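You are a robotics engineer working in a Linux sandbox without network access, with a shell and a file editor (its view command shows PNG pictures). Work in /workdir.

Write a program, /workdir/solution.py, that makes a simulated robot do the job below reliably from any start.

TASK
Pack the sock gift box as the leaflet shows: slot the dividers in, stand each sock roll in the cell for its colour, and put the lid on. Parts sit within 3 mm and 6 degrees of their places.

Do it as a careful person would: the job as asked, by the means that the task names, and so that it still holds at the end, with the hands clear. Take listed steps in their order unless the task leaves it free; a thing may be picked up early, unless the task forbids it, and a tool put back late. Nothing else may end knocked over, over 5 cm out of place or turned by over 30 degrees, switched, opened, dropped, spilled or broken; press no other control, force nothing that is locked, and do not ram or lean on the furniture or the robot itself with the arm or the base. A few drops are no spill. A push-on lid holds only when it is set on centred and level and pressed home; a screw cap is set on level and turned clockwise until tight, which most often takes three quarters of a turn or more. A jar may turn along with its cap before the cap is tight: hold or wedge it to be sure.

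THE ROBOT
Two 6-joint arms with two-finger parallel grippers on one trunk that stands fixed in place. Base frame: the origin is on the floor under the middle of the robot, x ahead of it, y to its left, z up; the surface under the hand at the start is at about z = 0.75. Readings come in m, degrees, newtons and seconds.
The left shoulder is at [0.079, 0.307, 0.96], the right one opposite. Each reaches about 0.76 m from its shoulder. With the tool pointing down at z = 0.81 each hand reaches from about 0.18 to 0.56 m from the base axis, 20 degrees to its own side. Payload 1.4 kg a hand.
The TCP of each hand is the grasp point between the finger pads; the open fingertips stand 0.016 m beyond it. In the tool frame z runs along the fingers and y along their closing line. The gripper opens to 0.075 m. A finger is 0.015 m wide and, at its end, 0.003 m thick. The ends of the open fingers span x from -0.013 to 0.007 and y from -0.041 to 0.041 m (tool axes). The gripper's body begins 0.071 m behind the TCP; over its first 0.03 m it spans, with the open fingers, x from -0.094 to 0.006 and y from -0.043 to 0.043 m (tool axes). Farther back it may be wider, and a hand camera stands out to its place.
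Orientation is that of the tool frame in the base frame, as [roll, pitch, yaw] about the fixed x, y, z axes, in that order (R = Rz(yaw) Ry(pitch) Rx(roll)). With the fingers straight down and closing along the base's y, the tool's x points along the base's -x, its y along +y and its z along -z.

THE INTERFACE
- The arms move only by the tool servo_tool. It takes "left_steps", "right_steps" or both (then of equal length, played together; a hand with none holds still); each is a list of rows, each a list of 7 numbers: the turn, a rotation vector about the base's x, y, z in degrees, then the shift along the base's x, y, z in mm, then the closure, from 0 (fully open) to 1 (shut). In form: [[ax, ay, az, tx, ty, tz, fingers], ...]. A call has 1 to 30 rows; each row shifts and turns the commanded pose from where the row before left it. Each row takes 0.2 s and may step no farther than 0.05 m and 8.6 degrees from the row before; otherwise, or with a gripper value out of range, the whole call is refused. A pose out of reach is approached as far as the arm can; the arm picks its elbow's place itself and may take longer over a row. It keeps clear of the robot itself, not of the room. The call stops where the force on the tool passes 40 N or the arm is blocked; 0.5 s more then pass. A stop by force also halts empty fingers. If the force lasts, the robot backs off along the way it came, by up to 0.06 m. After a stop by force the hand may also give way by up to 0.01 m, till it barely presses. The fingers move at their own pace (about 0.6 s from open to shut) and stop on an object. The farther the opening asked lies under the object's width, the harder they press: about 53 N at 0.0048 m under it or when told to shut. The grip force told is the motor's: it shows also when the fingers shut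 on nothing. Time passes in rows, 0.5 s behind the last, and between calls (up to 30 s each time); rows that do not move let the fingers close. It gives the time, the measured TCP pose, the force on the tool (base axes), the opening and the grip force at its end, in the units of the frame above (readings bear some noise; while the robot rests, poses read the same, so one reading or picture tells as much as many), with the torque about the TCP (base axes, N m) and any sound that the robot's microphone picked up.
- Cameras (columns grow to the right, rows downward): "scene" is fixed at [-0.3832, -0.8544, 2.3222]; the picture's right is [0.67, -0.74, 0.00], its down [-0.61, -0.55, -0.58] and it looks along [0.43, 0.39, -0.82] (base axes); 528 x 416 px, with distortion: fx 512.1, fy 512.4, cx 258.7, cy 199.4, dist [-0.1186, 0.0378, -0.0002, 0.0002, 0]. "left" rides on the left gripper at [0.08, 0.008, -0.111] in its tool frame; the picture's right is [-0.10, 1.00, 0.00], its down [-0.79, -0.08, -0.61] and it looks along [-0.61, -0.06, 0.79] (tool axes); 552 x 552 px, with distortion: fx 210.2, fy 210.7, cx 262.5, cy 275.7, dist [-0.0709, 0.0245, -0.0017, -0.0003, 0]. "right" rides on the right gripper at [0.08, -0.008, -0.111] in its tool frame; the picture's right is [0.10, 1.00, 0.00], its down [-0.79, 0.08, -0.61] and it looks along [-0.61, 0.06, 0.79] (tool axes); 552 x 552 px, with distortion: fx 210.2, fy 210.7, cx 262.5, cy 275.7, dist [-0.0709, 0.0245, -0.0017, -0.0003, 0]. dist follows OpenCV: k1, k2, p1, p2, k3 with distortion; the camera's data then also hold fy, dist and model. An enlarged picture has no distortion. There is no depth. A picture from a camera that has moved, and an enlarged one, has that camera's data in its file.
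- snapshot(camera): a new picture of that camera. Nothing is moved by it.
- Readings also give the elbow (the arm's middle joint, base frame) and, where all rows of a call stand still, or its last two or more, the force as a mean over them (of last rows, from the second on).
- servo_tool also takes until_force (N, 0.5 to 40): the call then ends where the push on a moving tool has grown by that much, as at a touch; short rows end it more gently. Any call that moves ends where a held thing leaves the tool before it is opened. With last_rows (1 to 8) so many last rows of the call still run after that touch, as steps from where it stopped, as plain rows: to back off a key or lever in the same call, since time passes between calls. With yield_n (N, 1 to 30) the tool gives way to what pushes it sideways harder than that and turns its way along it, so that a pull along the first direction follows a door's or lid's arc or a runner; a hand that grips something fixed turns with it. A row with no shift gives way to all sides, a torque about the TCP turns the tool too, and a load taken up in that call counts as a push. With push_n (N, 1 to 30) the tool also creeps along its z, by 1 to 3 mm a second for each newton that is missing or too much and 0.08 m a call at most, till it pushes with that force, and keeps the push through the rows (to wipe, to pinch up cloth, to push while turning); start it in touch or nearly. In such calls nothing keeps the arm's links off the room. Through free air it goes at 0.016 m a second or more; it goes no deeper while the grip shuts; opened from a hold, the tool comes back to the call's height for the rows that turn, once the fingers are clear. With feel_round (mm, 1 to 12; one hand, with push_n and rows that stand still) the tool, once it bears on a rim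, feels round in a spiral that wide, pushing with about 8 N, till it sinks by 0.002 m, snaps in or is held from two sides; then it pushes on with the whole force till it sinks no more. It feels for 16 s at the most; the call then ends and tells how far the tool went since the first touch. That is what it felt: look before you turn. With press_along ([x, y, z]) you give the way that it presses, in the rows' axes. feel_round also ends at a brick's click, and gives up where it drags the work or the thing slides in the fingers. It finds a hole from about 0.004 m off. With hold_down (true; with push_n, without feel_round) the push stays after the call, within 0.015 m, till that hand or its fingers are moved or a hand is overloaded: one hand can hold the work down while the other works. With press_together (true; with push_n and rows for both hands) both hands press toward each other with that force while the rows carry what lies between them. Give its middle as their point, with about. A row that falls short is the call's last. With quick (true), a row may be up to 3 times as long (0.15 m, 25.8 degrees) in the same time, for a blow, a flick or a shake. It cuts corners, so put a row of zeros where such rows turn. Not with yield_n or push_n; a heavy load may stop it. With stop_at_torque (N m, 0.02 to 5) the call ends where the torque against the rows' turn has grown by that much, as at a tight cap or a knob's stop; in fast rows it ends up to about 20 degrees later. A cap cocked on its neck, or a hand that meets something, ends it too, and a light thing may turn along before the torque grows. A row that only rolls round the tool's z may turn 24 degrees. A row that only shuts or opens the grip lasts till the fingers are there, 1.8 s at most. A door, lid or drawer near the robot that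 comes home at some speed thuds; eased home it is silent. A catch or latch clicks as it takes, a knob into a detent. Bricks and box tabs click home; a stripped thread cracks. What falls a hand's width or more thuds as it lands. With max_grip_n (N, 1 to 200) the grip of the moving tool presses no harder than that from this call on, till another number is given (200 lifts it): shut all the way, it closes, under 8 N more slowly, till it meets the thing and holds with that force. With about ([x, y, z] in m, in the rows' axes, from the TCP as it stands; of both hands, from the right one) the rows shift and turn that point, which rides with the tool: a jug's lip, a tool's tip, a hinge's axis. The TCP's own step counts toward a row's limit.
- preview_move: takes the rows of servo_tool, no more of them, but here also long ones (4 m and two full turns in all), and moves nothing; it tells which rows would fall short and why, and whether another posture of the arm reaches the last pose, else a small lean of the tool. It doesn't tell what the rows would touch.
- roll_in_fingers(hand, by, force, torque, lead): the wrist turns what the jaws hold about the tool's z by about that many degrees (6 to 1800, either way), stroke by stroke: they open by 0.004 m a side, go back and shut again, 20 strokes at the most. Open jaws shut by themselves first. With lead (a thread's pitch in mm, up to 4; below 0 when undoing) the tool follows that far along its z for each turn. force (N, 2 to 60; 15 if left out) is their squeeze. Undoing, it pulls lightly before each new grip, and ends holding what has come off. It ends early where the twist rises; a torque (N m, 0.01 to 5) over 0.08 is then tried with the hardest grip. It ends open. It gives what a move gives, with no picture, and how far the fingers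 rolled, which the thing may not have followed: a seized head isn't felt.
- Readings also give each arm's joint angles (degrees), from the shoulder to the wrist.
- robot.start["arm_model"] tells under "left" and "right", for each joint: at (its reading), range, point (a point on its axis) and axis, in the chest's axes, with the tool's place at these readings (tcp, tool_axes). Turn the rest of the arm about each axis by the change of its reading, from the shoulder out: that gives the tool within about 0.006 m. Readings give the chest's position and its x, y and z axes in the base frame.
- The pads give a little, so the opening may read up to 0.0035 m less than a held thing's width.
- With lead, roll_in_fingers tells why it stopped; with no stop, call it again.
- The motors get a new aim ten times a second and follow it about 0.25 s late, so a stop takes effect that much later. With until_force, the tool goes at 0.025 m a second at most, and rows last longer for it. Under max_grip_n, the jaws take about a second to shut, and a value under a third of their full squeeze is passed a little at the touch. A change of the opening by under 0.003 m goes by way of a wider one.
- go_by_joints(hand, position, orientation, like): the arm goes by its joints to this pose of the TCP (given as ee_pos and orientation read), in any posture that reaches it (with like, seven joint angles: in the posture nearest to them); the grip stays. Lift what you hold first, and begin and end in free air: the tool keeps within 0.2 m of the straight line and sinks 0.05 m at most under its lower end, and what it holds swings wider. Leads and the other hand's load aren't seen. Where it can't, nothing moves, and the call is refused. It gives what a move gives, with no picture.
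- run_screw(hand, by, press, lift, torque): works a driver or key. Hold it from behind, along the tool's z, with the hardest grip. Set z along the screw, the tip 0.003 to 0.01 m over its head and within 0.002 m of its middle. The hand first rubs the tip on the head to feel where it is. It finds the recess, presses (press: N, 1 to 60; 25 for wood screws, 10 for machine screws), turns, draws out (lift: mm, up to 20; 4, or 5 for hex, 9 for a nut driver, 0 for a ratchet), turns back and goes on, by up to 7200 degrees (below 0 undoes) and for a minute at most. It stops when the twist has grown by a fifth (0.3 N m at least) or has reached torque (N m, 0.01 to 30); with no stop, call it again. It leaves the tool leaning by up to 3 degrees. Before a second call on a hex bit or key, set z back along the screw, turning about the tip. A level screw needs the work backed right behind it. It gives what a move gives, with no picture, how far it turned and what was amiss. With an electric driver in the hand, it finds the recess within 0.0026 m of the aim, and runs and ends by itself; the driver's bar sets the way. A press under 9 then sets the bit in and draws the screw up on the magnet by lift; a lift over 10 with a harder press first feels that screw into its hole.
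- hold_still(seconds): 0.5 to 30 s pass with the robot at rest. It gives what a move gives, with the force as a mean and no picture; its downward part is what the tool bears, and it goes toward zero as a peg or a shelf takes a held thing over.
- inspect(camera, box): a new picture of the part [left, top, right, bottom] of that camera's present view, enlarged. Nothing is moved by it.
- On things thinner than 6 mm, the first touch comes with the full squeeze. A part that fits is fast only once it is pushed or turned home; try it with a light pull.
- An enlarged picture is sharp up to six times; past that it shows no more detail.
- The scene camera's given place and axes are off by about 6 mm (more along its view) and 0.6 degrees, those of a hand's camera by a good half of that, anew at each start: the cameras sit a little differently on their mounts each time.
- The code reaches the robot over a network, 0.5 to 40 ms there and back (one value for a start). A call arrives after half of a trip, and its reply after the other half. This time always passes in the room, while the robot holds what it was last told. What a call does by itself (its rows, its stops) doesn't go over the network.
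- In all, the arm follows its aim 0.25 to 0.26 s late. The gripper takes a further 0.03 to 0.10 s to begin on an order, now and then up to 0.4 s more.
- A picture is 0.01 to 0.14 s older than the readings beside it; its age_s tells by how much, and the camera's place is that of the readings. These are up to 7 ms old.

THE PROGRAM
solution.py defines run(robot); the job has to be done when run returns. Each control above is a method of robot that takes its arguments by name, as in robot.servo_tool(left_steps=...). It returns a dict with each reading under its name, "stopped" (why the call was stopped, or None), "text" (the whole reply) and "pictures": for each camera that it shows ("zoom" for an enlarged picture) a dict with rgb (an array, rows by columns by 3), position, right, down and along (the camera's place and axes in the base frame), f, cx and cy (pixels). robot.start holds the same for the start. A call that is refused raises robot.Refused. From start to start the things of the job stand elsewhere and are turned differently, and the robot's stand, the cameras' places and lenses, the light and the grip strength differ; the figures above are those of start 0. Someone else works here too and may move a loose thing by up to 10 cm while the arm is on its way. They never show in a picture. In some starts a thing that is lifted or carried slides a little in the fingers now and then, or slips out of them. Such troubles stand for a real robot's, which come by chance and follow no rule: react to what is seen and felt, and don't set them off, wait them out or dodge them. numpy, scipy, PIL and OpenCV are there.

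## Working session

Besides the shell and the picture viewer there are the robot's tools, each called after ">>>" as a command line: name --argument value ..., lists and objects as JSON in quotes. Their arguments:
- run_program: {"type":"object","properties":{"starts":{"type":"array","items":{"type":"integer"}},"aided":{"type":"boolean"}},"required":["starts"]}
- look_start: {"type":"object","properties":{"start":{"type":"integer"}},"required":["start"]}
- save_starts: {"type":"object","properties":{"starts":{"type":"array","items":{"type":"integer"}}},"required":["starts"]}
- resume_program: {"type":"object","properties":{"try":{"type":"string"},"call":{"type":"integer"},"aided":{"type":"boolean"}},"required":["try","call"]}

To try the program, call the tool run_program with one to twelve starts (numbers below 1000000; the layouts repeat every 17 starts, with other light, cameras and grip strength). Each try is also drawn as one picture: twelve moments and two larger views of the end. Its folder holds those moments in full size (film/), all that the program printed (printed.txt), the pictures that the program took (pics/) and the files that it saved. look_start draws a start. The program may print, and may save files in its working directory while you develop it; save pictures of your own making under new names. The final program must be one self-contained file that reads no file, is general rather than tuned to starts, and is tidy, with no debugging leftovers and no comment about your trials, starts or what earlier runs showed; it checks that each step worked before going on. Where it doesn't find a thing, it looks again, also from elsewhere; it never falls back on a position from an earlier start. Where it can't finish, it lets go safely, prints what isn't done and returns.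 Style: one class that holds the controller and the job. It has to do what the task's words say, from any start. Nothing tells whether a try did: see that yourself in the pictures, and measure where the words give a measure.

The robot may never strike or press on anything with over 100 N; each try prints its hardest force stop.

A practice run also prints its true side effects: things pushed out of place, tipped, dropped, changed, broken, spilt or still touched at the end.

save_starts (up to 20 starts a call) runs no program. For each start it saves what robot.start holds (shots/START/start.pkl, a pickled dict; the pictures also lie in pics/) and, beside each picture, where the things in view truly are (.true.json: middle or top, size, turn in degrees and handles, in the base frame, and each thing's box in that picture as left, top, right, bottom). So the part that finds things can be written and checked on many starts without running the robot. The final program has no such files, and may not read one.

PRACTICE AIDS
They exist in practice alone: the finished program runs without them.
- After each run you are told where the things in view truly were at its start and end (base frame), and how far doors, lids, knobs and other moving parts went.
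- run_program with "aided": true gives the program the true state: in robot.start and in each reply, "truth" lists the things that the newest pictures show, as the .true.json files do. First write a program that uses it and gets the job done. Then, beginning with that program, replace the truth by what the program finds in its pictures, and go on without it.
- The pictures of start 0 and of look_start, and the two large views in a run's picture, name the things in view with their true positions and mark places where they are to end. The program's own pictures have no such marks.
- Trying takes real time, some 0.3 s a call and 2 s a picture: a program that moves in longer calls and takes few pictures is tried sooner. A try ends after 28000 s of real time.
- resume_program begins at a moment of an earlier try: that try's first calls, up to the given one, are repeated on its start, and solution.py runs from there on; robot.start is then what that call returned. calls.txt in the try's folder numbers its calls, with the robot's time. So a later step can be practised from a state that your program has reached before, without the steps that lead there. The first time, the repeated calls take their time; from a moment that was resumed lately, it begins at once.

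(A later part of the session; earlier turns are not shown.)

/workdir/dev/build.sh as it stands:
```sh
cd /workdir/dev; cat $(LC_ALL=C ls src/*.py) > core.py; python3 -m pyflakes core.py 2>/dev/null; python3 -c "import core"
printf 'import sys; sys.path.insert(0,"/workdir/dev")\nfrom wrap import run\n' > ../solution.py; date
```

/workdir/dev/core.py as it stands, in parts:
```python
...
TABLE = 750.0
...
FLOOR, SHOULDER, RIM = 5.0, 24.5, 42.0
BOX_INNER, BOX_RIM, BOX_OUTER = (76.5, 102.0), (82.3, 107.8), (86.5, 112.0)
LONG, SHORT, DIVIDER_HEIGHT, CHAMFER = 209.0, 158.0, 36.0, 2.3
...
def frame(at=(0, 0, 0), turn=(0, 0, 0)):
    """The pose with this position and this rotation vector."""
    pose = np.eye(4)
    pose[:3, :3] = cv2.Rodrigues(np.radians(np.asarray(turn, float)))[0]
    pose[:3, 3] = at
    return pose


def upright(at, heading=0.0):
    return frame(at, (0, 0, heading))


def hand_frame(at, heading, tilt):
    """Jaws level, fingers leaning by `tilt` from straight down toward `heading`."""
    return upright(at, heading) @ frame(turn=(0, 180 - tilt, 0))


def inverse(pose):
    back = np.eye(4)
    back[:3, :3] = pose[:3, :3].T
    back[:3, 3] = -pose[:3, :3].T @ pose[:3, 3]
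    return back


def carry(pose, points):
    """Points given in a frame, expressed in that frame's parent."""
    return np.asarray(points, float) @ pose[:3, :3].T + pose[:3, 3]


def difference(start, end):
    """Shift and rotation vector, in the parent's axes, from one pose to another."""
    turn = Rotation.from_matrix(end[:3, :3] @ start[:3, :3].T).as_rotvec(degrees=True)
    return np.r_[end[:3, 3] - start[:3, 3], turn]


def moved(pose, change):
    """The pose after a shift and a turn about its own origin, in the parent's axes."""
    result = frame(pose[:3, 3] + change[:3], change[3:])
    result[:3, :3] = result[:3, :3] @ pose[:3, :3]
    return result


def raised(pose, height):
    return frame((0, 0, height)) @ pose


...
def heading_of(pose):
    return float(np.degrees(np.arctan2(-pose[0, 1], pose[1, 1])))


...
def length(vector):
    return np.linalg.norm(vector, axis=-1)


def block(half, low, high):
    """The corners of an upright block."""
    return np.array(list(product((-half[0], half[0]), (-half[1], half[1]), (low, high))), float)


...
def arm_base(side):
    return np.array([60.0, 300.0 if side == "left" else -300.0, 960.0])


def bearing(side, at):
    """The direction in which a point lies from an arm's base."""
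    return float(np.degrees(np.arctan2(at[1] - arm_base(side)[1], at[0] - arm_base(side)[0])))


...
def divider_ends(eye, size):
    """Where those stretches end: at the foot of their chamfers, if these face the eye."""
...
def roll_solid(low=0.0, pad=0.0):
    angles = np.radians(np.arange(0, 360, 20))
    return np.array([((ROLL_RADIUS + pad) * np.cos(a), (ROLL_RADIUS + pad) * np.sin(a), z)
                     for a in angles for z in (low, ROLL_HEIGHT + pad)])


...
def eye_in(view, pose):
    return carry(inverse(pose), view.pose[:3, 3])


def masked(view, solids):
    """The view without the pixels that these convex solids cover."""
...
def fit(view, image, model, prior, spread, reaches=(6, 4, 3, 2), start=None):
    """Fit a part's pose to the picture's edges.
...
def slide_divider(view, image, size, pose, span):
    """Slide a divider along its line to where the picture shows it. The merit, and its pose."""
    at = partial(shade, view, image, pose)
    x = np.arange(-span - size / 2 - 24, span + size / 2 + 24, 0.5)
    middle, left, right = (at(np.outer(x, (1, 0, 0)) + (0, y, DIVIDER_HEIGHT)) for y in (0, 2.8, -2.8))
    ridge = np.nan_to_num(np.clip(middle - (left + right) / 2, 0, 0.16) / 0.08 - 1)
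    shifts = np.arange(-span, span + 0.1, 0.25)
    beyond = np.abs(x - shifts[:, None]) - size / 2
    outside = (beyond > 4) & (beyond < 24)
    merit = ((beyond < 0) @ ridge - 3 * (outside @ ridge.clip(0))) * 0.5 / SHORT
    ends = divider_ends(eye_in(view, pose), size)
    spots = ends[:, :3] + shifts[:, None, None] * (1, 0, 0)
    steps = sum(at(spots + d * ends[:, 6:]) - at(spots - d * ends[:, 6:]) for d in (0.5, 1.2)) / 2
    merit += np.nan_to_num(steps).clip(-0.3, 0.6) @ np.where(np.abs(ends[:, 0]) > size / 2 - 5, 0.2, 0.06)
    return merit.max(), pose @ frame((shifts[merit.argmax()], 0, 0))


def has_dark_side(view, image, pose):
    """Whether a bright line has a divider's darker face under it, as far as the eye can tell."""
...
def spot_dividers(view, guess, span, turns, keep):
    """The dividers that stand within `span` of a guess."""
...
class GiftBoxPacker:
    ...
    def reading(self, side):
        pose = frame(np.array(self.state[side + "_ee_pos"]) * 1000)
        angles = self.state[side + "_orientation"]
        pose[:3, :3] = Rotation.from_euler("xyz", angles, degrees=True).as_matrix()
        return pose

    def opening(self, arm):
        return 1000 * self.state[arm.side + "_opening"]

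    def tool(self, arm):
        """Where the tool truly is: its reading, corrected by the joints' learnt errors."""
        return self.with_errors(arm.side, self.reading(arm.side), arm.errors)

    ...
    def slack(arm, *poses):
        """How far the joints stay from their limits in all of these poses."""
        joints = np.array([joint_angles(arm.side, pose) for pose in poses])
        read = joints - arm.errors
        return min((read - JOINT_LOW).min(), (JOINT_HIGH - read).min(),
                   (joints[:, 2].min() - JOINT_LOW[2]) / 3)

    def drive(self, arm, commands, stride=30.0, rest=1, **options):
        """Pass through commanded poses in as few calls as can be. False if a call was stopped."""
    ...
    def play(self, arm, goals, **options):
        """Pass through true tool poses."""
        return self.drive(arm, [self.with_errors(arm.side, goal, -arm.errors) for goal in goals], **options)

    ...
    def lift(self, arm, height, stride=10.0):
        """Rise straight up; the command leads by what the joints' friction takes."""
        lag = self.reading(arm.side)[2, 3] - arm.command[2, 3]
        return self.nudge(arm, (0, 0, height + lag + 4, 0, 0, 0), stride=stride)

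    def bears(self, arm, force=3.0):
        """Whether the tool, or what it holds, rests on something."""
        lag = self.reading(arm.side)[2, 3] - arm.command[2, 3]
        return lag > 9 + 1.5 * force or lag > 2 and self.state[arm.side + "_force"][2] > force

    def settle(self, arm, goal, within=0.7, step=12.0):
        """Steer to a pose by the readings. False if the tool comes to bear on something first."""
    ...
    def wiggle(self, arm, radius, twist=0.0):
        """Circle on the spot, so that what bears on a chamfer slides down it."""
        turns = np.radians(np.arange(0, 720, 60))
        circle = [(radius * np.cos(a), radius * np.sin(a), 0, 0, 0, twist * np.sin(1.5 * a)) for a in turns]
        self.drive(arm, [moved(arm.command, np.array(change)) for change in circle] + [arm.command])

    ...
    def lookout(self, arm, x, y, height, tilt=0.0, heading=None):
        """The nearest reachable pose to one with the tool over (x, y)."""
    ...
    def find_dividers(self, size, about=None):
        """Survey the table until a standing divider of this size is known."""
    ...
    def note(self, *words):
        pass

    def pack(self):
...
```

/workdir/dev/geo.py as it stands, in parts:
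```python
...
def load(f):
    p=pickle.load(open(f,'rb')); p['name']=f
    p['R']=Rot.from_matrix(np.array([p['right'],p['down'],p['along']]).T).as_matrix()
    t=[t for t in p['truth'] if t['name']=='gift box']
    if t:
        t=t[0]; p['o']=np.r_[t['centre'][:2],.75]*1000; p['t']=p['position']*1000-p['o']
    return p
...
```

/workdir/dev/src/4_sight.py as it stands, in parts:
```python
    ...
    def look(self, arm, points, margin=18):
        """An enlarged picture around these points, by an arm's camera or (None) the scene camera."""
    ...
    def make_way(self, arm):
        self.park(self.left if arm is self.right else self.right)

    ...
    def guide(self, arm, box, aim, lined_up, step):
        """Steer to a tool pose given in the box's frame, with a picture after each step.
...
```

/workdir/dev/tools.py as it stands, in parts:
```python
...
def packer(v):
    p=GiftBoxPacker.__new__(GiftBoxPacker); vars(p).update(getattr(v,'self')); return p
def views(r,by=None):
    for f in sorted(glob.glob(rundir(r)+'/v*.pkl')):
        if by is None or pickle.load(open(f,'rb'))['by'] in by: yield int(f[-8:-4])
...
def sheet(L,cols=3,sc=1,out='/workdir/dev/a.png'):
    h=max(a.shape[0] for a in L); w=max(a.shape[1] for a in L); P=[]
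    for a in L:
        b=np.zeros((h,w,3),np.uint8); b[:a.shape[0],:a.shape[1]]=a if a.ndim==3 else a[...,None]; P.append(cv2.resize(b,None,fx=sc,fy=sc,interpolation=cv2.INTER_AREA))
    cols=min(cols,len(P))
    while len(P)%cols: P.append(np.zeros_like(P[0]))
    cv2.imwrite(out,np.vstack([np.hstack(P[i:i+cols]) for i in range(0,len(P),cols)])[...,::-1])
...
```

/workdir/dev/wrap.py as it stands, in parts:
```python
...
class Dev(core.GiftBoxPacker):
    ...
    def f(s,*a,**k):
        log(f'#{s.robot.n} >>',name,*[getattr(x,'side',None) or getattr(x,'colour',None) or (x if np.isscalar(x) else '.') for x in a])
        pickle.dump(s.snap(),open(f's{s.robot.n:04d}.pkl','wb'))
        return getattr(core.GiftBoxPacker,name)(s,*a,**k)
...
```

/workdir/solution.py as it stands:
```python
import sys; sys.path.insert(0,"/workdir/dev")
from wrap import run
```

View /workdir/dev/a.png

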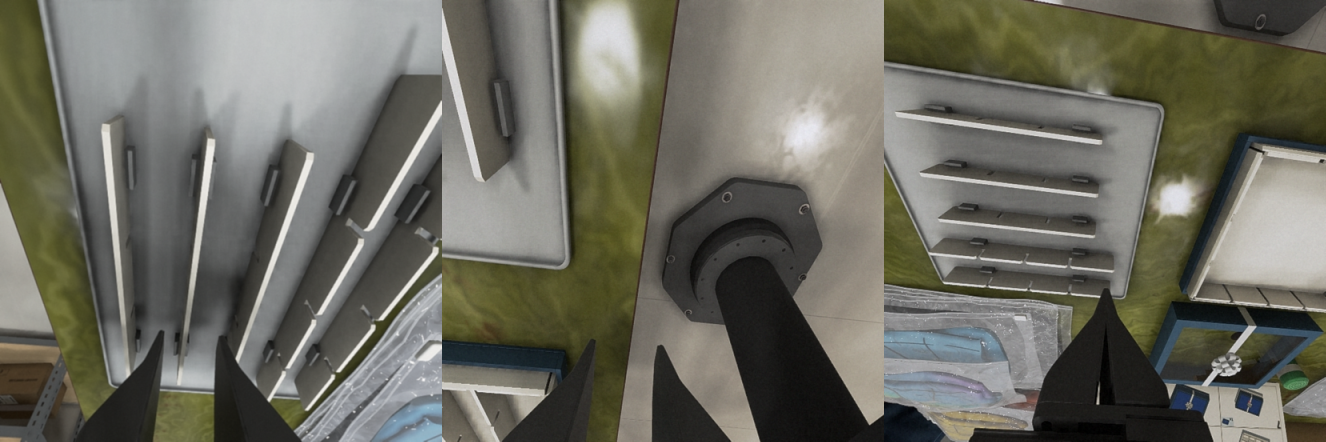

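```bash
cd /workdir/dev; rm -f a.png; cat > ed.py <<'E'
class F:
    """with F('5_div') as f: f.rep(a,b); f.between(a,b,new)"""
    def __init__(s,n): s.p=f'/workdir/dev/src/{n}.py'
    def __enter__(s): s.s=open(s.p).read(); return s
    def __exit__(s,t,*a):
        if t is None: open(s.p,'w').write(s.s)
    def rep(s,a,b):
        assert s.s.count(a)==1,(s.s.count(a),a); s.s=s.s.replace(a,b)
    def between(s,a,b,new):
        i=s.s.index(a); j=s.s.index(b,i+1) if b else len(s.s); s.s=s.s[:i]+new+s.s[j:]
E
python3 - <<'E'
from ed import F
with F('0_head') as f: f.rep("FLOOR, SHOULDER, RIM = 5.0,","FLOOR, SHOULDER, RIM = 4.0,"); f.rep("TABLE = 750.0\n","TABLE, TRAY = 750.0, 754.0\n")
with F('2a_divsight') as f:
    f.between('    ends = divider_ends(eye_in','def has_dark','''    ends = divider_ends(eye_in(view, pose), size)
    spots = ends[:, :3] + shifts[:, None, None] * (1, 0, 0)
    inside = np.min([at(spots + d * ends[:, 6:]) for d in (0.8, 1.6, 3, 4.5, 6, 7.5, 9)], axis=0)
    steps = (inside - (at(spots - 0.6 * ends[:, 6:]) + at(spots - 1.4 * ends[:, 6:])) / 2).clip(-0.3, 0.6)
    merit += np.nan_to_num(steps) @ np.where(np.abs(ends[:, 0]) > size / 2 - 5, 0.3, 0.1)
    best = (merit - pull * np.abs(shifts)).argmax()
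    return Record(size=size, pose=pose @ frame((shifts[best], 0, 0)), merit=merit[best],
                  whole=np.isfinite(steps[best, [1, -2]]).all())


''')
    f.rep('def slide_divider(view, image, size, pose, span):\n    """Slide a divider along its line to where the picture shows it. The merit, and its pose."""',
          'def slide_divider(view, image, size, pose, span, pull=0.0):\n    """Slide a divider along its line to where the picture shows its bright top and its ends."""')
    f.rep("spread = (0.3, 4, 2, 0.05, 0.3, 2)","spread = (0.3, 4, 0.05, 0.02, 0.02, 2)")
    f.between("            pose = slide_divider(view, image, size, line.pose, 60)[1]","    found = []",'''            pose = slide_divider(view, image, size, line.pose, 60).pose
            result = fit(view, image, partial(divider_edges, size=size), pose, spread, (3, 2))
            divider = slide_divider(view, image, size, result.pose, 4)
            if divider.merit > 0.8 and result.support > 0.6 and has_dark_side(view, image, divider.pose):
                candidates.append(divider)
''')
with F('3_motion') as f:
    f.between("    def wiggle(","    def lookout",'''    def wiggle(self, arm, radius, twist=0.0, sink=0.0):
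        """Circle while sinking, so that what catches on a chamfer slides down it."""
        angles = np.radians(np.arange(0, 900, 60))
        spiral = np.c_[radius * np.cos(angles), radius * np.sin(angles), -sink * (angles / 9).clip(0, 1),
                       np.outer(np.sin(1.5 * angles), (0, 0, twist))]
        self.drive(arm, [*(moved(arm.command, change) for change in spiral), raised(arm.command, -sink)])

    def travel(self, arm, goal, height):
        """Rise to `height` above the table, swing about the arm's base to the goal and come down to it."""
        ends = [raised(pose, max(0.0, TABLE + height - pose[2, 3])) for pose in (self.tool(arm), goal)]
        swings = [bearing(arm.side, pose[:, 3]) for pose in ends]
        outward = [inverse(upright(arm_base(arm.side), swing)) @ pose for swing, pose in zip(swings, ends)]
        leans = [inverse(upright(pose[:3, 3], heading_of(pose))) @ pose for pose in outward]
        first, last = (np.r_[swing, pose[:3, 3], heading_of(pose)] for swing, pose in zip(swings, outward))
        change = difference(*ends)
        count = int(max(length(change[:3]) / 38, length(change[3:]) / 7.5, abs(last[4] - first[4]) / 12)) + 1
        path = []
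        for share in np.arange(count + 1) / count:
            swing, *at, heading = first + share * (last - first)
            path.append(upright(arm_base(arm.side), swing) @ upright(at, heading)
                        @ moved(leans[0], share * difference(*leans)))
        return self.play(arm, [*path, goal], stride=46.0)

    def set_jaws(self, arm, width, force=200):
        rest = 1 + int(abs(width - self.opening(arm)) / 25) + 3 * (width == 0)
        arm.width = width
        self.drive(arm, [], rest=rest, max_grip_n=force)

    def let_go(self, arm, width, rise):
        """Ease the push, open the jaws and rise."""
        self.drive(arm, [self.reading(arm.side)], rest=0)
        self.set_jaws(arm, width)
        arm.load = None
        self.lift(arm, rise)

''')
with F('4_sight') as f:
    f.between("    def surveys(","    def make_way",'''    def watch(self, arm, x, y, distance=300.0):
        """Take the camera to where it has a place on the table in clear view beside the fingers."""
        self.make_way(arm)
        for tilt in range(5, 61, 5):
            aim = hand_frame((x, y, TABLE + 30), bearing(arm.side, (x, y)) / 2, tilt)
            pose = aim @ frame((0.16 * distance - 80, 0, 111 - distance))
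            if self.slack(arm, pose) > 6:
                break
        arm.width = 0
        self.travel(arm, pose, 130)

    def surveys(self, arm, about):
        """Views of an arm's half of the table from one place after another, the nearest to `about` first."""
        side = np.sign(arm_base(arm.side)[1])
        stops = sorted(product((450, 600, 330), side * np.array([420, 130])),
                       key=lambda stop: length(np.subtract(stop, about[:2])))
        for distance, (x, y) in product((310, 240), stops):
            self.watch(arm, x, y, distance)
            for left, right in ((-95, 25), (-25, 95)):
                field = carry(self.tool(arm) @ arm.mount, [(left, -125, 100), (right, 25, 100)])
                yield self.look(arm, field, margin=0)

''')
    f.rep("for _, view in self.surveys([self.right], self.box[:2, 3] if known else (400, 0)):","for view in self.surveys(self.right, self.box[:, 3] if known else (450, 0)):")
    f.rep('''            for left, right in ((-95, 25), (-25, 95)):
                field = carry(self.tool(arm) @ arm.mount, [(left, -125, 100), (right, 25, 100)])
                yield self.look(arm, field, margin=0)
''','''            yield self.look(arm, carry(self.tool(arm) @ arm.mount, [(-85, -125, 100), (85, 35, 100)]), 0)
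''')
with F('5_div') as f:
    f.between("    def find_dividers","    def plan_divider",'''    def find_dividers(self, size):
        """Survey the table until a standing divider of this size is known."""
        for view in self.surveys(self.right, self.box[:2, 3] - (0, 300)):
            view = masked(view, [carry(self.box, block(BOX_OUTER, 0, RIM))])
            found = spot_dividers(view, upright((450, -380, TRAY), 90), (270, 330), np.arange(-30, 31, 1.0), 30)
            self.loose_dividers = [divider for divider in found if divider.whole]
            self.note("dividers", *[(d.size, d.pose[:2, 3], round(d.merit, 2), d.whole) for d in found])
            if any(divider.size == size for divider in self.loose_dividers):
                return
        raise RuntimeError("no standing divider of the needed length was found")

''')
    f.rep("        self.set_jaws(arm, 0)\n","        self.set_jaws(arm, 7)\n        self.set_jaws(arm, 0)\n")
    f.rep("(1, 0.4, 0.3, 0.05, 0.2, 0.5)","(1, 0.4, 0.1, 0.05, 0.1, 0.5)")
    f.rep("slide_divider(view, image, size, line.pose, 9)[1]","slide_divider(view, image, size, line.pose, 12, pull=0.012).pose")
    f.rep("(1, 0.04, 2, 0.05, 2, 0.04)","(1, 0.04, 3, 0.05, 5, 0.04)")
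    f.between("            box = self.guide(arm, box, raised(aim, clear + 2)","    def check_divider",'''            box = self.guide(arm, box, raised(aim, clear + 3), lined_up, 8.0)
            if box is not None and self.slide_home(arm, box @ aim):
                return True
            self.lift(arm, 25)
        raise RuntimeError("a divider would not go into its grooves")

    def slide_home(self, arm, goal):
        """Push the held part down to a tool pose, easing it over what it catches on. True once it is there."""
        self.wiggle(arm, 2.2, 0.5, sink=14)
        for _ in range(3):
            self.note("entered", difference(self.tool(arm), goal), self.bears(arm))
            if self.bears(arm):
                before = self.tool(arm)[2, 3]
                self.wiggle(arm, 3.5, 1.0)
                if before - self.tool(arm)[2, 3] < 3:
                    return False
            self.settle(arm, raised(goal, -9), step=7.0)
            self.note("slid", difference(self.tool(arm), goal))
            if self.tool(arm)[2, 3] - goal[2, 3] < 7:
                return True
        return False

''')
    f.rep("min((d for d in self.loose_dividers if d.size == size), key=lambda d: d.pose[0, 3])","max((d for d in self.loose_dividers if d.size == size), key=lambda d: d.merit)")
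E
bash build.sh; cat > t.py <<'E'
from tools import *
for r in ('010_start0','010_start13','010_start5','010_start8'):
    for n in [n for n in views(r,['surveys']) if n>20][:3]:
        v=view(r,n); v=masked(v,[carry(packer(v).box,block(BOX_OUTER,0,RIM))])
        print(r,n,[(int(d.size),d.pose[:2,3].round().astype(int).tolist(),round(float(d.merit),1)) for d in spot_dividers(v,upright((450,-380,TABLE+4),90),(270,330),np.arange(-30,31,1.),30) if d.whole])
E
python3 t.py; ls ../runs/005_start0/p*.pkl | tr '\n' ' ' | sed 's/..\/runs\/005_start0\///g'; grep -n "def load" -A12 geo.py
```

```text
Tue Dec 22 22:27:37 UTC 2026
010_start0 25 []
010_start0 29 []
010_start0 33 []
010_start13 25 [(209, [526, -473], 1.6), (158, [406, -471], 1.4), (158, [446, -472], 1.3), (158, [486, -472], 1.2)]
010_start13 139 [(158, [447, -474], 1.3), (209, [487, -453], 1.1), (209, [588, -524], 0.8)]
010_start13 143 [(158, [406, -473], 1.4), (158, [446, -474], 1.4), (158, [486, -474], 1.2), (209, [587, -524], 0.9)]
010_start5 25 [(209, [459, -324], 2.5), (209, [420, -322], 2.4), (158, [380, -321], 1.3), (158, [483, -485], 1.0)]
010_start8 25 [(209, [485, -470], 1.9), (209, [525, -475], 1.5), (158, [445, -468], 1.4), (158, [405, -468], 1.3), (209, [549, -520], 1.2)]
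p001scene.pkl p002leaflet.pkl p003rolls.pkl p004box.pkl p005fing.pkl p006fing.pkl p007fing.pkl p008box.pkl p009box.pkl p010box.pkl p011box.pkl p012box.pkl p013box.pkl p014box.pkl p015box.pkl p016box.pkl p017rack.pkl p018rack.pkl p019lid.pkl p020lid.pkl p021rolls.pkl p022fing.pkl p023fing.pkl p024fing.pkl p025rolls.pkl p026rolls.pkl p027box.pkl p028box.pkl 6:def load(f):
7-    p=pickle.load(open(f,'rb')); p['name']=f
8-    p['R']=Rot.from_matrix(np.array([p['right'],p['down'],p['along']]).T).as_matrix()
9-    t=[t for t in p['truth'] if t['name']=='gift box']
10-    if t:
11-        t=t[0]; p['o']=np.r_[t['centre'][:2],.75]*1000; p['t']=p['position']*1000-p['o']
12-    return p
13-def proj(p,R,t,P):
14-    Pc=(P-t)@R
15-    return p['f']*Pc[:,:2]/np.maximum(Pc[:,2:],1)+[p['cx'],p['cy']]
16-def pose(p,x): return rv(x[:3])@p['R'],p['t']+x[3:]
17-G=dict(xo=82,yo=107.5,xi=75,yi=100.5,zl=40,zf=4,gw=2.1,pitch=51,zb=22,xw=79.5,yw=105)
18-def model(g,t):
```

```bash
cd /workdir/dev; python3 - <<'E'
from ed import F
with F('2a_divsight') as f: f.rep("* 0.5 / SHORT","* 0.5 / np.sqrt(size * SHORT)")
from tools import *
L=[pickle.load(open(f'../runs/005_start{s}/p{n:03d}rolls.pkl','rb'))['rgb'] for s,n in ((0,21),(0,25),(0,26),(13,21),(5,25),(7,26))]
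sheet(L,3)
E
```

```text
(no output)
```

View /workdir/dev/a.png

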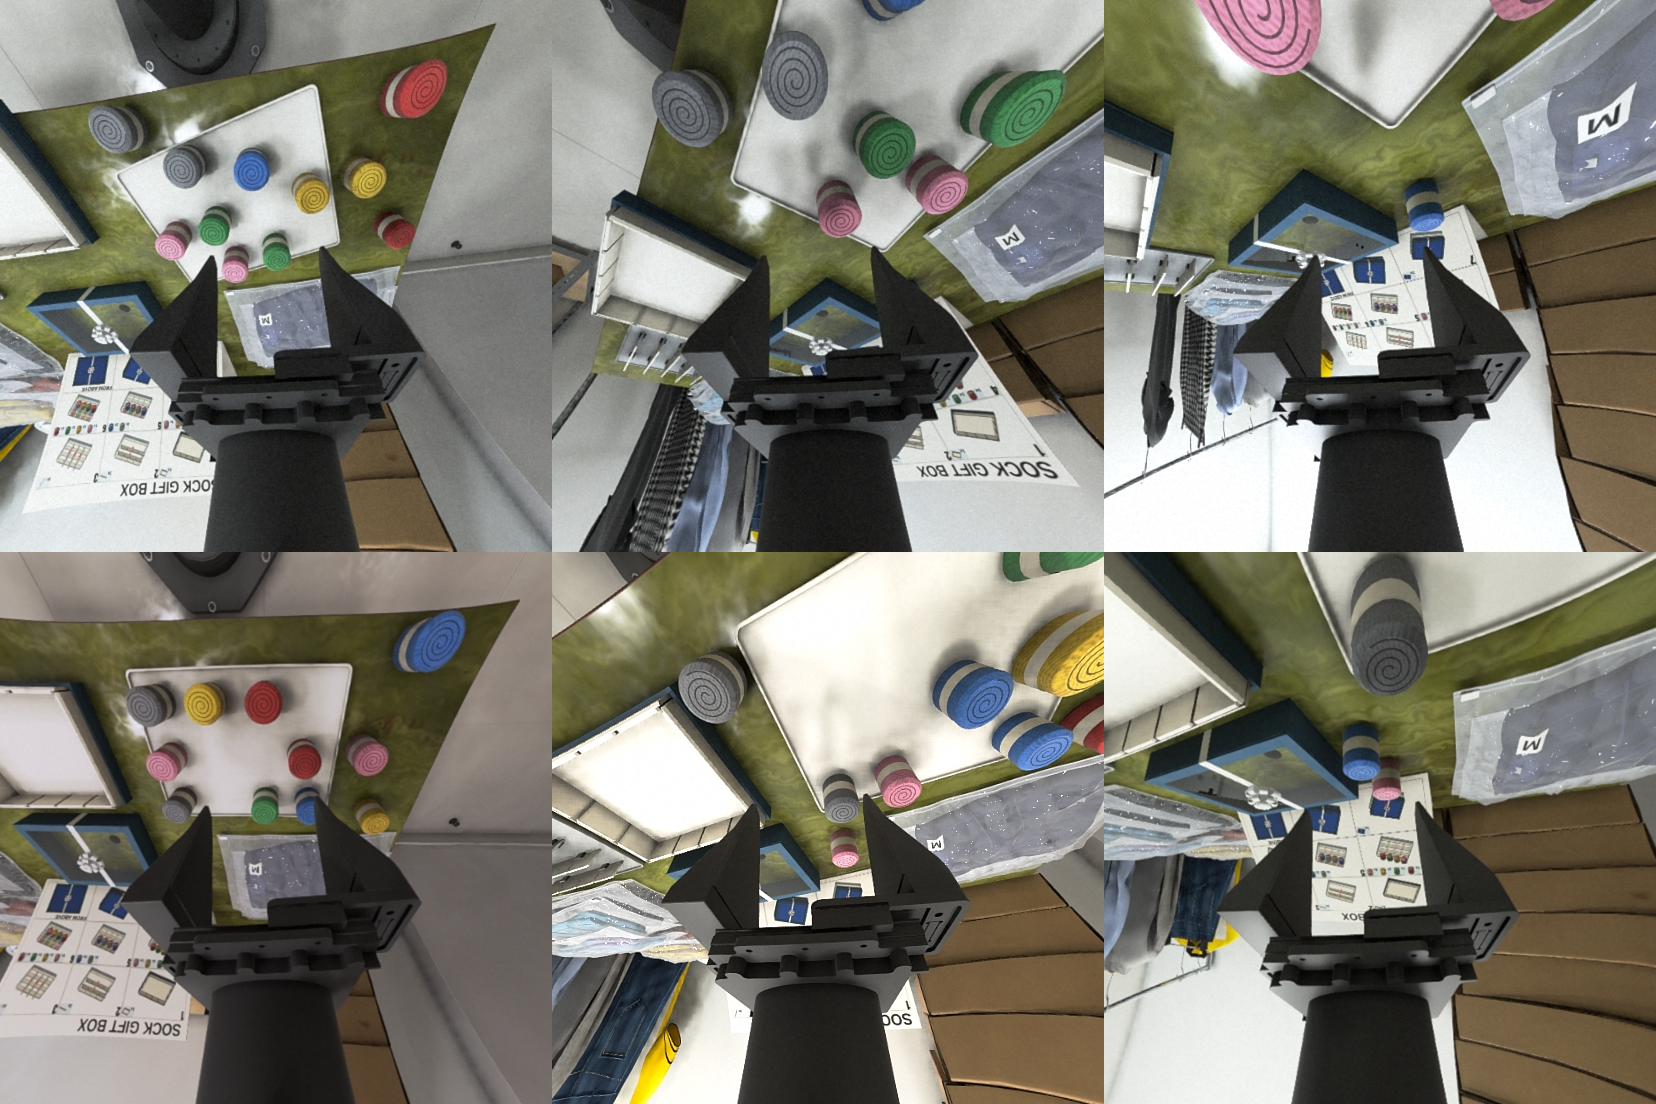

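```bash
cd /workdir/dev; bash build.sh
cat > ../solution.py <<'E'
import sys; sys.path.insert(0,"/workdir/dev")
import wrap, pickle
from core import *
def tiles(p,arm):
    for x,y in ((370,330),(400,100),(640,100)):
        p.watch(arm,x,y,310)
        for dx,dy in product((-70,70),(-110,110)): p.look(arm,block((110,130),50,56)+(x+dx,y+dy,TABLE),0)
def roll(p,arm,at): p.look(arm,roll_solid(0,14)+at,0)
def lid(p,arm,at): p.look(arm,block((95,120),0,60)+at,0)
def bow(p,arm,at): p.look(arm,block((35,35),35,70)+at,0)
def body(p):
    T=[t for t in p.robot.start['truth'] if 'roll' in t['name']]
    try: p.pack()
    except RuntimeError as e: print(e)
    tiles(p,p.left); arm=p.left
    T.sort(key=lambda t:length(np.array(t['centre'][:2])-(.42,.25)))
    for t in T[:3]:
        at=np.array(t['centre'])*1000-(0,0,26); arm.width=70
        for tilt,h in ((0,40),(20,30),(40,35),(55,70)):
            p.travel(arm,hand_frame(at+(0,0,52+h),bearing('left',at),tilt),110); roll(p,arm,at)
    at=carry(p.box,(205,0,0))
    for arm in (p.left,p.right):
        for d in (330,250): p.watch(arm,*at[:2],d); lid(p,arm,at)
    arm.width=75
    for back,h in ((80,130),(30,130),(0,110)):
        p.travel(arm,p.lookout(arm,at[0]-back,at[1],h,40),110); lid(p,arm,at); bow(p,arm,at)
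def run(robot): wrap.run(robot,body)
E
python3 - <<'E'
import json,glob,numpy as np
for s in range(17):
    T=json.load(open(glob.glob(f'/workdir/shots/{s}/pics/*scene.true.json')[0])); T=T if isinstance(T,list) else T.get('things',T)
    b=[t for t in T if t['name']=='gift box'][0]['centre']; R=[t for t in T if 'roll' in t['name']]
    d=lambda c,y:round(float(np.hypot(c[0]-.06,c[1]-y)),3)
    print(s,b[:2],'lid',d((b[0]+.205,b[1]),-.3),'farcell',d((b[0]+.051,b[1]-.0765),.3),[(t['name'].split()[0],t['centre'][:2],d(t['centre'],.3),d(t['centre'],-.3)) for t in R if d(t['centre'],.3)>.6 or d(t['centre'],.3)<.24],[t['tilt'] for t in R if t['tilt']>1])
E
```

```text
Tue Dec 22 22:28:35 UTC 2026
0 [0.39, -0.2] lid 0.544 farcell 0.691 [('red', [0.288, 0.322], 0.229, 0.662), ('blue', [0.636, -0.021], 0.659, 0.64)] []
1 [0.39, -0.2] lid 0.544 farcell 0.691 [('pink', [0.606, 0.011], 0.618, 0.628)] []
2 [0.49, -0.1] lid 0.666 farcell 0.677 [('grey', [0.743, 0.061], 0.724, 0.773)] [3]
3 [0.49, -0.05] lid 0.682 farcell 0.643 [] [2]
4 [0.44, -0.1] lid 0.618 farcell 0.643 [('grey', [0.652, 0.086], 0.629, 0.707)] []
5 [0.39, 0.0] lid 0.613 farcell 0.536 [('yellow', [0.271, 0.289], 0.211, 0.626)] []
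6 [0.49, -0.15] lid 0.652 farcell 0.713 [('red', [0.729, 0.029], 0.722, 0.746)] []
7 [0.34, 0.0] lid 0.57 farcell 0.501 [('yellow', [0.219, 0.347], 0.166, 0.666), ('grey', [0.279, 0.213], 0.236, 0.558)] [8]
8 [0.44, -0.15] lid 0.604 farcell 0.68 [('grey', [0.701, 0.01], 0.704, 0.712)] []
9 [0.44, -0.15] lid 0.604 farcell 0.68 [('green', [0.642, 0.026], 0.643, 0.667)] []
10 [0.39, -0.05] lid 0.591 farcell 0.572 [('pink', [0.645, 0.131], 0.609, 0.727)] []
11 [0.49, -0.1] lid 0.666 farcell 0.677 [('grey', [0.702, 0.101], 0.672, 0.757)] []
12 [0.39, -0.15] lid 0.556 farcell 0.65 [('red', [0.269, 0.283], 0.21, 0.619), ('grey', [0.611, 0.027], 0.615, 0.641)] [9]
13 [0.49, -0.15] lid 0.652 farcell 0.713 [('green', [0.741, 0.009], 0.741, 0.748)] []
14 [0.34, 0.0] lid 0.57 farcell 0.501 [('yellow', [0.279, 0.281], 0.22, 0.621), ('red', [0.281, 0.355], 0.228, 0.691), ('grey', [0.279, 0.213], 0.236, 0.558)] []
15 [0.34, -0.1] lid 0.525 farcell 0.58 [('red', [0.279, 0.249], 0.225, 0.591)] []
16 [0.34, -0.05] lid 0.546 farcell 0.54 [('yellow', [0.267, 0.267], 0.21, 0.604), ('red', [0.242, 0.438], 0.228, 0.76)] [2]
```

>>> run_program --starts '[2,5,7,13]' --aided true

```text
start 2: the program ran to its end; ended at 132 s after 121 calls; force stops 0; side effects: none; picture: runs/011_start2/film.png
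truly, at the start (base frame, m): gift box middle [0.49, -0.1, 0.771], turned -90.0 degrees; long divider middle [0.54, -0.415, 0.772], turned -90.0 degrees; long divider middle [0.58, -0.415, 0.772], turned -90.0 degrees; short divider middle [0.42, -0.415, 0.772], turned -90.0 degrees; short divider middle [0.46, -0.415, 0.772], turned -90.0 degrees; short divider middle [0.5, -0.415, 0.772], turned -90.0 degrees; pink sock roll middle [0.5, 0.113, 0.78], turned -90.0 degrees; yellow sock roll middle [0.434, 0.423, 0.776], turned -87.0 degrees; green sock roll middle [0.571, 0.249, 0.78], turned -16.0 degrees; red sock roll middle [0.417, 0.287, 0.781], turned -157.0 degrees; blue sock roll middle [0.5, 0.249, 0.78], turned 58.0 degrees; grey sock roll middle [0.743, 0.061, 0.776], turned -64.0 degrees; grey sock roll middle [0.429, 0.113, 0.78], turned 132.0 degrees; blue sock roll middle [0.571, 0.317, 0.78], turned 169.0 degrees; red sock roll middle [0.552, 0.388, 0.776], turned -56.0 degrees; green sock roll middle [0.5, 0.181, 0.78], turned -117.0 degrees
truly, at the end (base frame, m): gift box middle [0.49, -0.1, 0.771], turned -90.0 degrees; long divider middle [0.54, -0.415, 0.772], turned -90.0 degrees; long divider middle [0.58, -0.415, 0.772], turned -90.0 degrees; short divider middle [0.42, -0.415, 0.772], turned -90.0 degrees; short divider middle [0.46, -0.415, 0.772], turned -90.0 degrees; short divider middle [0.5, -0.415, 0.772], turned -90.0 degrees; pink sock roll middle [0.5, 0.113, 0.78], turned -90.0 degrees; yellow sock roll middle [0.434, 0.423, 0.776], turned -87.0 degrees; red sock roll middle [0.417, 0.287, 0.781], turned -157.0 degrees; blue sock roll middle [0.5, 0.249, 0.78], turned 58.0 degrees; grey sock roll middle [0.743, 0.061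, 0.776], turned -64.0 degrees; grey sock roll middle [0.429, 0.113, 0.78], turned 132.0 degrees; blue sock roll middle [0.571, 0.317, 0.78], turned 169.0 degrees; red sock roll middle [0.552, 0.388, 0.776], turned -56.0 degrees; green sock roll middle [0.5, 0.181, 0.78], turned -117.0 degrees; window lid middle [0.695, -0.1, 0.783], turned -90.0 degrees
a divider would not go in

start 5: the program ran to its end; ended at 312 s after 280 calls; force stops 0; side effects: none; picture: runs/011_start5/film.png
truly, at the start (base frame, m): gift box middle [0.39, 0.0, 0.771], turned -90.0 degrees; long divider middle [0.44, -0.315, 0.772], turned -90.0 degrees; long divider middle [0.48, -0.315, 0.772], turned -90.0 degrees; short divider middle [0.32, -0.315, 0.772], turned -90.0 degrees; short divider middle [0.36, -0.315, 0.772], turned -90.0 degrees; short divider middle [0.4, -0.315, 0.772], turned -90.0 degrees; pink sock roll middle [0.578, 0.19, 0.776], turned -35.0 degrees; yellow sock roll middle [0.271, 0.289, 0.776], turned -25.0 degrees; green sock roll middle [0.41, 0.536, 0.776], turned -90.0 degrees; red sock roll middle [0.29, 0.486, 0.776], turned -90.0 degrees; blue sock roll middle [0.4, 0.349, 0.78], turned 58.0 degrees; grey sock roll middle [0.471, 0.213, 0.78], turned 95.0 degrees; grey sock roll middle [0.319, 0.15, 0.776], turned 83.0 degrees; blue sock roll middle [0.471, 0.417, 0.78], turned 169.0 degrees; red sock roll middle [0.485, 0.49, 0.776], turned -71.0 degrees; green sock roll middle [0.327, 0.387, 0.78], turned 10.0 degrees
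truly, at the end (base frame, m): gift box middle [0.343, 0.017, 0.771], turned -90.0 degrees; long divider middle [0.54, 0.03, 0.792], turned 18.0 degrees; long divider middle [0.48, -0.315, 0.772], turned -90.0 degrees; short divider middle [0.32, -0.315, 0.772], turned -90.0 degrees; short divider middle [0.36, -0.315, 0.772], turned -90.0 degrees; short divider middle [0.4, -0.315, 0.772], turned -90.0 degrees; pink sock roll middle [0.578, 0.19, 0.776], turned -35.0 degrees; yellow sock roll middle [0.271, 0.289, 0.776], turned -25.0 degrees; green sock roll middle [0.41, 0.536, 0.776], turned -90.0 degrees; red sock roll middle [0.29, 0.486, 0.776], turned -90.0 degrees; blue sock roll middle [0.4, 0.349, 0.78], turned 58.0 degrees; grey sock roll middle [0.471, 0.213, 0.78], turned 95.0 degrees; grey sock roll middle [0.319, 0.15, 0.776], turned 83.0 degrees; blue sock roll middle [0.471, 0.417, 0.78], turned 169.0 degrees; red sock roll middle [0.485, 0.49, 0.776], turned -71.0 degrees; green sock roll middle [0.327, 0.387, 0.78], turned 10.0 degrees
a divider would not go into its grooves

start 7: the program ran to its end; ended at 432 s after 340 calls; force stops 0; side effects: none; picture: runs/011_start7/film.png
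truly, at the start (base frame, m): gift box middle [0.34, 0.0, 0.771], turned -90.0 degrees; long divider middle [0.39, -0.315, 0.772], turned -90.0 degrees; long divider middle [0.43, -0.315, 0.772], turned -90.0 degrees; short divider middle [0.27, -0.315, 0.772], turned -90.0 degrees; short divider middle [0.31, -0.315, 0.772], turned -90.0 degrees; short divider middle [0.35, -0.315, 0.772], turned -90.0 degrees; pink sock roll middle [0.61, 0.164, 0.776], turned -169.0 degrees; yellow sock roll middle [0.219, 0.347, 0.778], turned 61.0 degrees; green sock roll middle [0.361, 0.369, 0.78], turned -4.0 degrees; red sock roll middle [0.387, 0.526, 0.776], turned -139.0 degrees; blue sock roll middle [0.532, 0.154, 0.776], turned 167.0 degrees; grey sock roll middle [0.421, 0.213, 0.78], turned 95.0 degrees; grey sock roll middle [0.279, 0.213, 0.78], turned 132.0 degrees; blue sock roll middle [0.421, 0.417, 0.78], turned 169.0 degrees; red sock roll middle [0.304, 0.349, 0.78], turned 176.0 degrees; green sock roll middle [0.35, 0.281, 0.78], turned -117.0 degrees
truly, at the end (base frame, m): gift box middle [0.347, 0.012, 0.771], turned -90.0 degrees; long divider middle [0.372, 0.012, 0.772], turned 90.0 degrees; long divider middle [0.322, 0.012, 0.772], turned 90.0 degrees; short divider middle [0.27, -0.315, 0.772], turned -90.0 degrees; short divider middle [0.347, 0.012, 0.772], turned 0.0 degrees; short divider middle [0.347, 0.063, 0.772], turned 180.0 degrees; pink sock roll middle [0.61, 0.164, 0.776], turned -169.0 degrees; yellow sock roll middle [0.219, 0.347, 0.778], turned 61.0 degrees; green sock roll middle [0.361, 0.369, 0.78], turned -4.0 degrees; red sock roll middle [0.387, 0.526, 0.776], turned -139.0 degrees; blue sock roll middle [0.532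, 0.154, 0.776], turned 167.0 degrees; grey sock roll middle [0.421, 0.213, 0.78], turned 95.0 degrees; grey sock roll middle [0.279, 0.213, 0.78], turned 132.0 degrees; blue sock roll middle [0.421, 0.417, 0.78], turned 169.0 degrees; red sock roll middle [0.304, 0.349, 0.78], turned 176.0 degrees; green sock roll middle [0.35, 0.281, 0.78], turned -117.0 degrees
a divider would not go in

start 13: the program ran to its end; ended at 204 s after 183 calls; force stops 0; side effects: gift box on the floor; picture: runs/011_start13/film.png
truly, at the start (base frame, m): gift box middle [0.49, -0.15, 0.771], turned -90.0 degrees; long divider middle [0.54, -0.465, 0.772], turned -90.0 degrees; long divider middle [0.58, -0.465, 0.772], turned -90.0 degrees; short divider middle [0.42, -0.465, 0.772], turned -90.0 degrees; short divider middle [0.46, -0.465, 0.772], turned -90.0 degrees; short divider middle [0.5, -0.465, 0.772], turned -90.0 degrees; pink sock roll middle [0.5, 0.063, 0.78], turned -90.0 degrees; yellow sock roll middle [0.429, 0.131, 0.78], turned -53.0 degrees; green sock roll middle [0.571, 0.199, 0.78], turned -16.0 degrees; red sock roll middle [0.497, 0.251, 0.78], turned -108.0 degrees; blue sock roll middle [0.379, 0.366, 0.776], turned -115.0 degrees; grey sock roll middle [0.571, 0.063, 0.78], turned 95.0 degrees; grey sock roll middle [0.429, 0.063, 0.78], turned 132.0 degrees; blue sock roll middle [0.571, 0.267, 0.78], turned 169.0 degrees; red sock roll middle [0.429, 0.199, 0.78], turned -154.0 degrees; green sock roll middle [0.741, 0.009, 0.776], turned 110.0 degrees
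truly, at the end (base frame, m): gift box middle [-0.176, -0.688, 0.021], turned -40.0 degrees; long divider middle [0.54, -0.465, 0.772], turned -90.0 degrees; long divider middle [0.652, -0.199, 0.792], turned -6.0 degrees; short divider middle [0.42, -0.465, 0.772], turned -90.0 degrees; short divider middle [0.46, -0.465, 0.772], turned -90.0 degrees; short divider middle [0.5, -0.465, 0.772], turned -90.0 degrees; pink sock roll middle [0.5, 0.063, 0.78], turned -90.0 degrees; yellow sock roll middle [0.429, 0.131, 0.78], turned -53.0 degrees; green sock roll middle [0.571, 0.199, 0.78], turned -16.0 degrees; red sock roll middle [0.497, 0.251, 0.78], turned -108.0 degrees; blue sock roll middle [0.379, 0.366, 0.776], turned -115.0 degrees; grey sock roll middle [0.571, 0.063, 0.78], turned 95.0 degrees; grey sock roll middle [0.429, 0.063, 0.78], turned 132.0 degrees; blue sock roll middle [0.571, 0.267, 0.78], turned 169.0 degrees; red sock roll middle [0.429, 0.199, 0.78], turned -154.0 degrees; green sock roll middle [0.741, 0.009, 0.776], turned 110.0 degrees
the box can't be seen
```

```bash
cd /workdir/dev; ./lg 011_start2 23 50 | cut -c1-190; echo; ./lg 011_start13 23 75 -t | grep -v '>>' | cut -c1-150 | head -50
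```

```text
#23 >> slot_divider 209.0 1 25.5 
#23 >> find_dividers 209.0 
#25 dividers (209.0 [587.2 -421.5] 1.55 True) (158.0 [428.5 -419.7] 1.44 True) (158.0 [468.4 -420.2] 1.19 True) (209.0 [547.7 -421.1] 1.19 True) (158.0 [508.1 -420.4] 1.16 True) 
#25 plan 2.92 40.0 -90.19 90.0 
#25 >> take_divider right . 
 #26 t46.2 r n15 d [143.7 12.5 -161.4] at [575.1 -401.3 847.5] F [-3.7,1.0,-0.2] op 30.0 g 0.1 TEXT right hand out of reach,approached as far as the arm can: row 13 (row 13: the arm can't ta
#27 hover (209.0 [-32.9 -13.2 0. -0. -0. -0.2] 1.26) 
#29 hover 
#29 >> find_dividers 209.0 
 #30 t48.8 r n16 d [-137.3 -39.9 173.4] at [567.4 -374. 867.1] F [5.2,0.7,0.3] op 0.0 g 39.4 TEXT right hand out of reach,approached as far as the arm can: row 2 (row 2: joint 4 at its end (
#31 dividers (158.0 [464.1 -411.4] 1.38 False) (158.0 [608. -435.5] 1.36 True) (158.0 [503.2 -413.6] 1.35 True) (209.0 [541.2 -407.6] 1.32 True) (209.0 [578. -409.3] 1.21 True) (158.0 [423.6
#31 plan 7.22 10.0 89.42 90.0 
#31 >> take_divider right . 
 #32 t52.1 r n30 d [99.3 0.9 -127.8] at [572.3 -373.5 879.9] F [1.3,0.3,0.6] op 30.0 g 0.1 TEXT right hand out of reach,approached as far as the arm can: row 1 (row 1: joint 4 at its end (1 
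#34 hover 
#34 >> find_dividers 209.0 
 #35 t56.2 r n28 d [-91. 11.4 156.1] at [577.5 -373.1 879.1] F [0.2,0.2,1.1] op 0.0 g 39.8 TEXT right hand out of reach,approached as far as the arm can: row 8 (row 8: joint 6 at its end (1 
#36 dividers (209.0 [552.5 -423.9] 1.48 True) (209.0 [593.4 -421.3] 1.38 True) (158.0 [471.4 -427.7] 1.35 False) (158.0 [511.8 -428.1] 1.29 True) (158.0 [631. -580.5] 1.21 True) (158.0 [431.
#36 plan 7.22 10.0 -90.64 90.0 
#36 >> take_divider right . 
 #37 t59.4 r n22 d [108.6 12.1 -156.3] at [576.5 -373. 874.9] F [-0.7,0.1,0.4] op 30.0 g 0.1 TEXT right hand out of reach,approached as far as the arm can: row 1 (row 1: joint 6 at its end (
#38 hover (209.0 [0.2 0.2 0. -0. -0. 0.] 1.4) 
#40 hover (209.0 [-2.3 -0.8 0. -0. -0. -0.2] 2.05) 
#41 >> find_dividers 209.0 
 #42 t64.3 r n19 d [-78.9 13.9 180.3] at [571.6 -374.5 918.8] F [1.6,-0.2,0.5] op 0.0 g 39.0 TEXT right hand out of reach,approached as far as the arm can: row 6 (row 6: joint 4 at its end (
#43 dividers (209.0 [553.9 -422.3] 1.68 True) (209.0 [594.5 -423.3] 1.48 False) (158.0 [513.5 -421.1] 1.46 True) (158.0 [473.1 -429.8] 1.39 False) (158.0 [631.4 -597.] 1.37 True) (209.0 [617
#43 plan 7.21 10.0 -90.52 90.0 
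#43 >> take_divider right . 
 #44 t66.8 r n20 d [110. 13.7 -156.3] at [570.4 -374.8 914.8] F [-0.5,0.1,0.0] op 30.0 g 0.0 TEXT right hand out of reach,approached as far as the arm can: row 1 (row 1: joint 4 at its end (
#45 hover (209.0 [-1.6 -0. 0. -0. 0. -0.] 1.56) 
#47 hover (209.0 [0.9 -1.2 0. -0. -0. -0.2] 2.24) 
#48 >> find_dividers 209.0 
 #49 t71.3 r n18 d [-87.1 9.2 180.3] at [554.2 -386.6 921.] F [6.4,-0.4,1.3] op 0.0 g 39.0 TEXT right hand out of reach,approached as far as the arm can: row 3 (row 3: joint 4 at its end (1 
#50 dividers (209.0 [553.7 -420.6] 1.82 True) (209.0 [594.2 -421.7] 1.81 True) (158.0 [472.9 -420.1] 1.42 True) (158.0 [513.2 -420.3] 1.4 True) (158.0 [432.4 -422.9] 1.2 False) (209.0 [629.7
#50 plan 7.22 10.0 -90.55 90.0 
#50 >> take_divider right . 

#25 dividers (209.0 [566. -474.1] 2.52 True) (209.0 [526. -473.7] 1.58 True) (158.0 [406. -472.1] 1.48 True) (158.0 [446.1 -472.7] 1.36 True) (158.0 [
#25 plan 6.27 25.0 -90.18 90.0 
#27 hover (209.0 [-1. 4.4 -0. 0. -0. -0.4] 1.19) 
#30 hover (209.0 [5.4 -0.7 0. 0. 0. -0.2] 0.97) 
#33 hover (209.0 [0.5 -0.7 0. 0. -0. -0.2] 1.14) 
 #42 TRUE long [580,-465,774] y-90 t0 
 #43 TRUE long [580,-465,799] y-90 t0 
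#44 held [-0.1 0.4 -0. -0. -0.1 -0.6] 0.37 7 
 #45 TRUE long [516,-158,839] y89 t1 
#47 held [-0.5 -0. -0.6 0. -0.1 0.] 0.11 2 
 #48 TRUE long [515,-155,831] y90 t1 
 #50 TRUE long [515,-155,824] y90 t1 
 #52 TRUE long [514,-156,818] y90 t1 
 #54 TRUE long [517,-155,820] y90 t1 
 #56 TRUE long [516,-155,820] y90 t1 
 #60 TRUE long [515,-155,819] y90 t1 
 #62 TRUE long [517,-156,812] y90 t1 
#62 entered [-1.4 -0.8 -31.3 -0.1 0.3 0.1] False 
 #63 TRUE long [517,-155,810] y90 t0 
 #64 TRUE long [517,-155,809] y90 t1 
#64 slid [-1.5 -1.2 -28.1 -0.1 0.6 0.1] 
#64 entered [-1.5 -1.2 -28.1 -0.1 0.6 0.1] True 
 #65 TRUE long [518,-156,808] y90 t1 
 #66 TRUE long [511,-158,832] y90 t2 
 #67 TRUE long [515,-157,836] y90 t1 
#69 held [-9.7 0. 3.7 -0. 5.7 -0.] 0.77 10 
 #70 TRUE long [513,-146,831] y90 t4 
 #72 TRUE long [517,-148,826] y90 t5 
 #74 TRUE long [515,-148,817] y90 t5 
```

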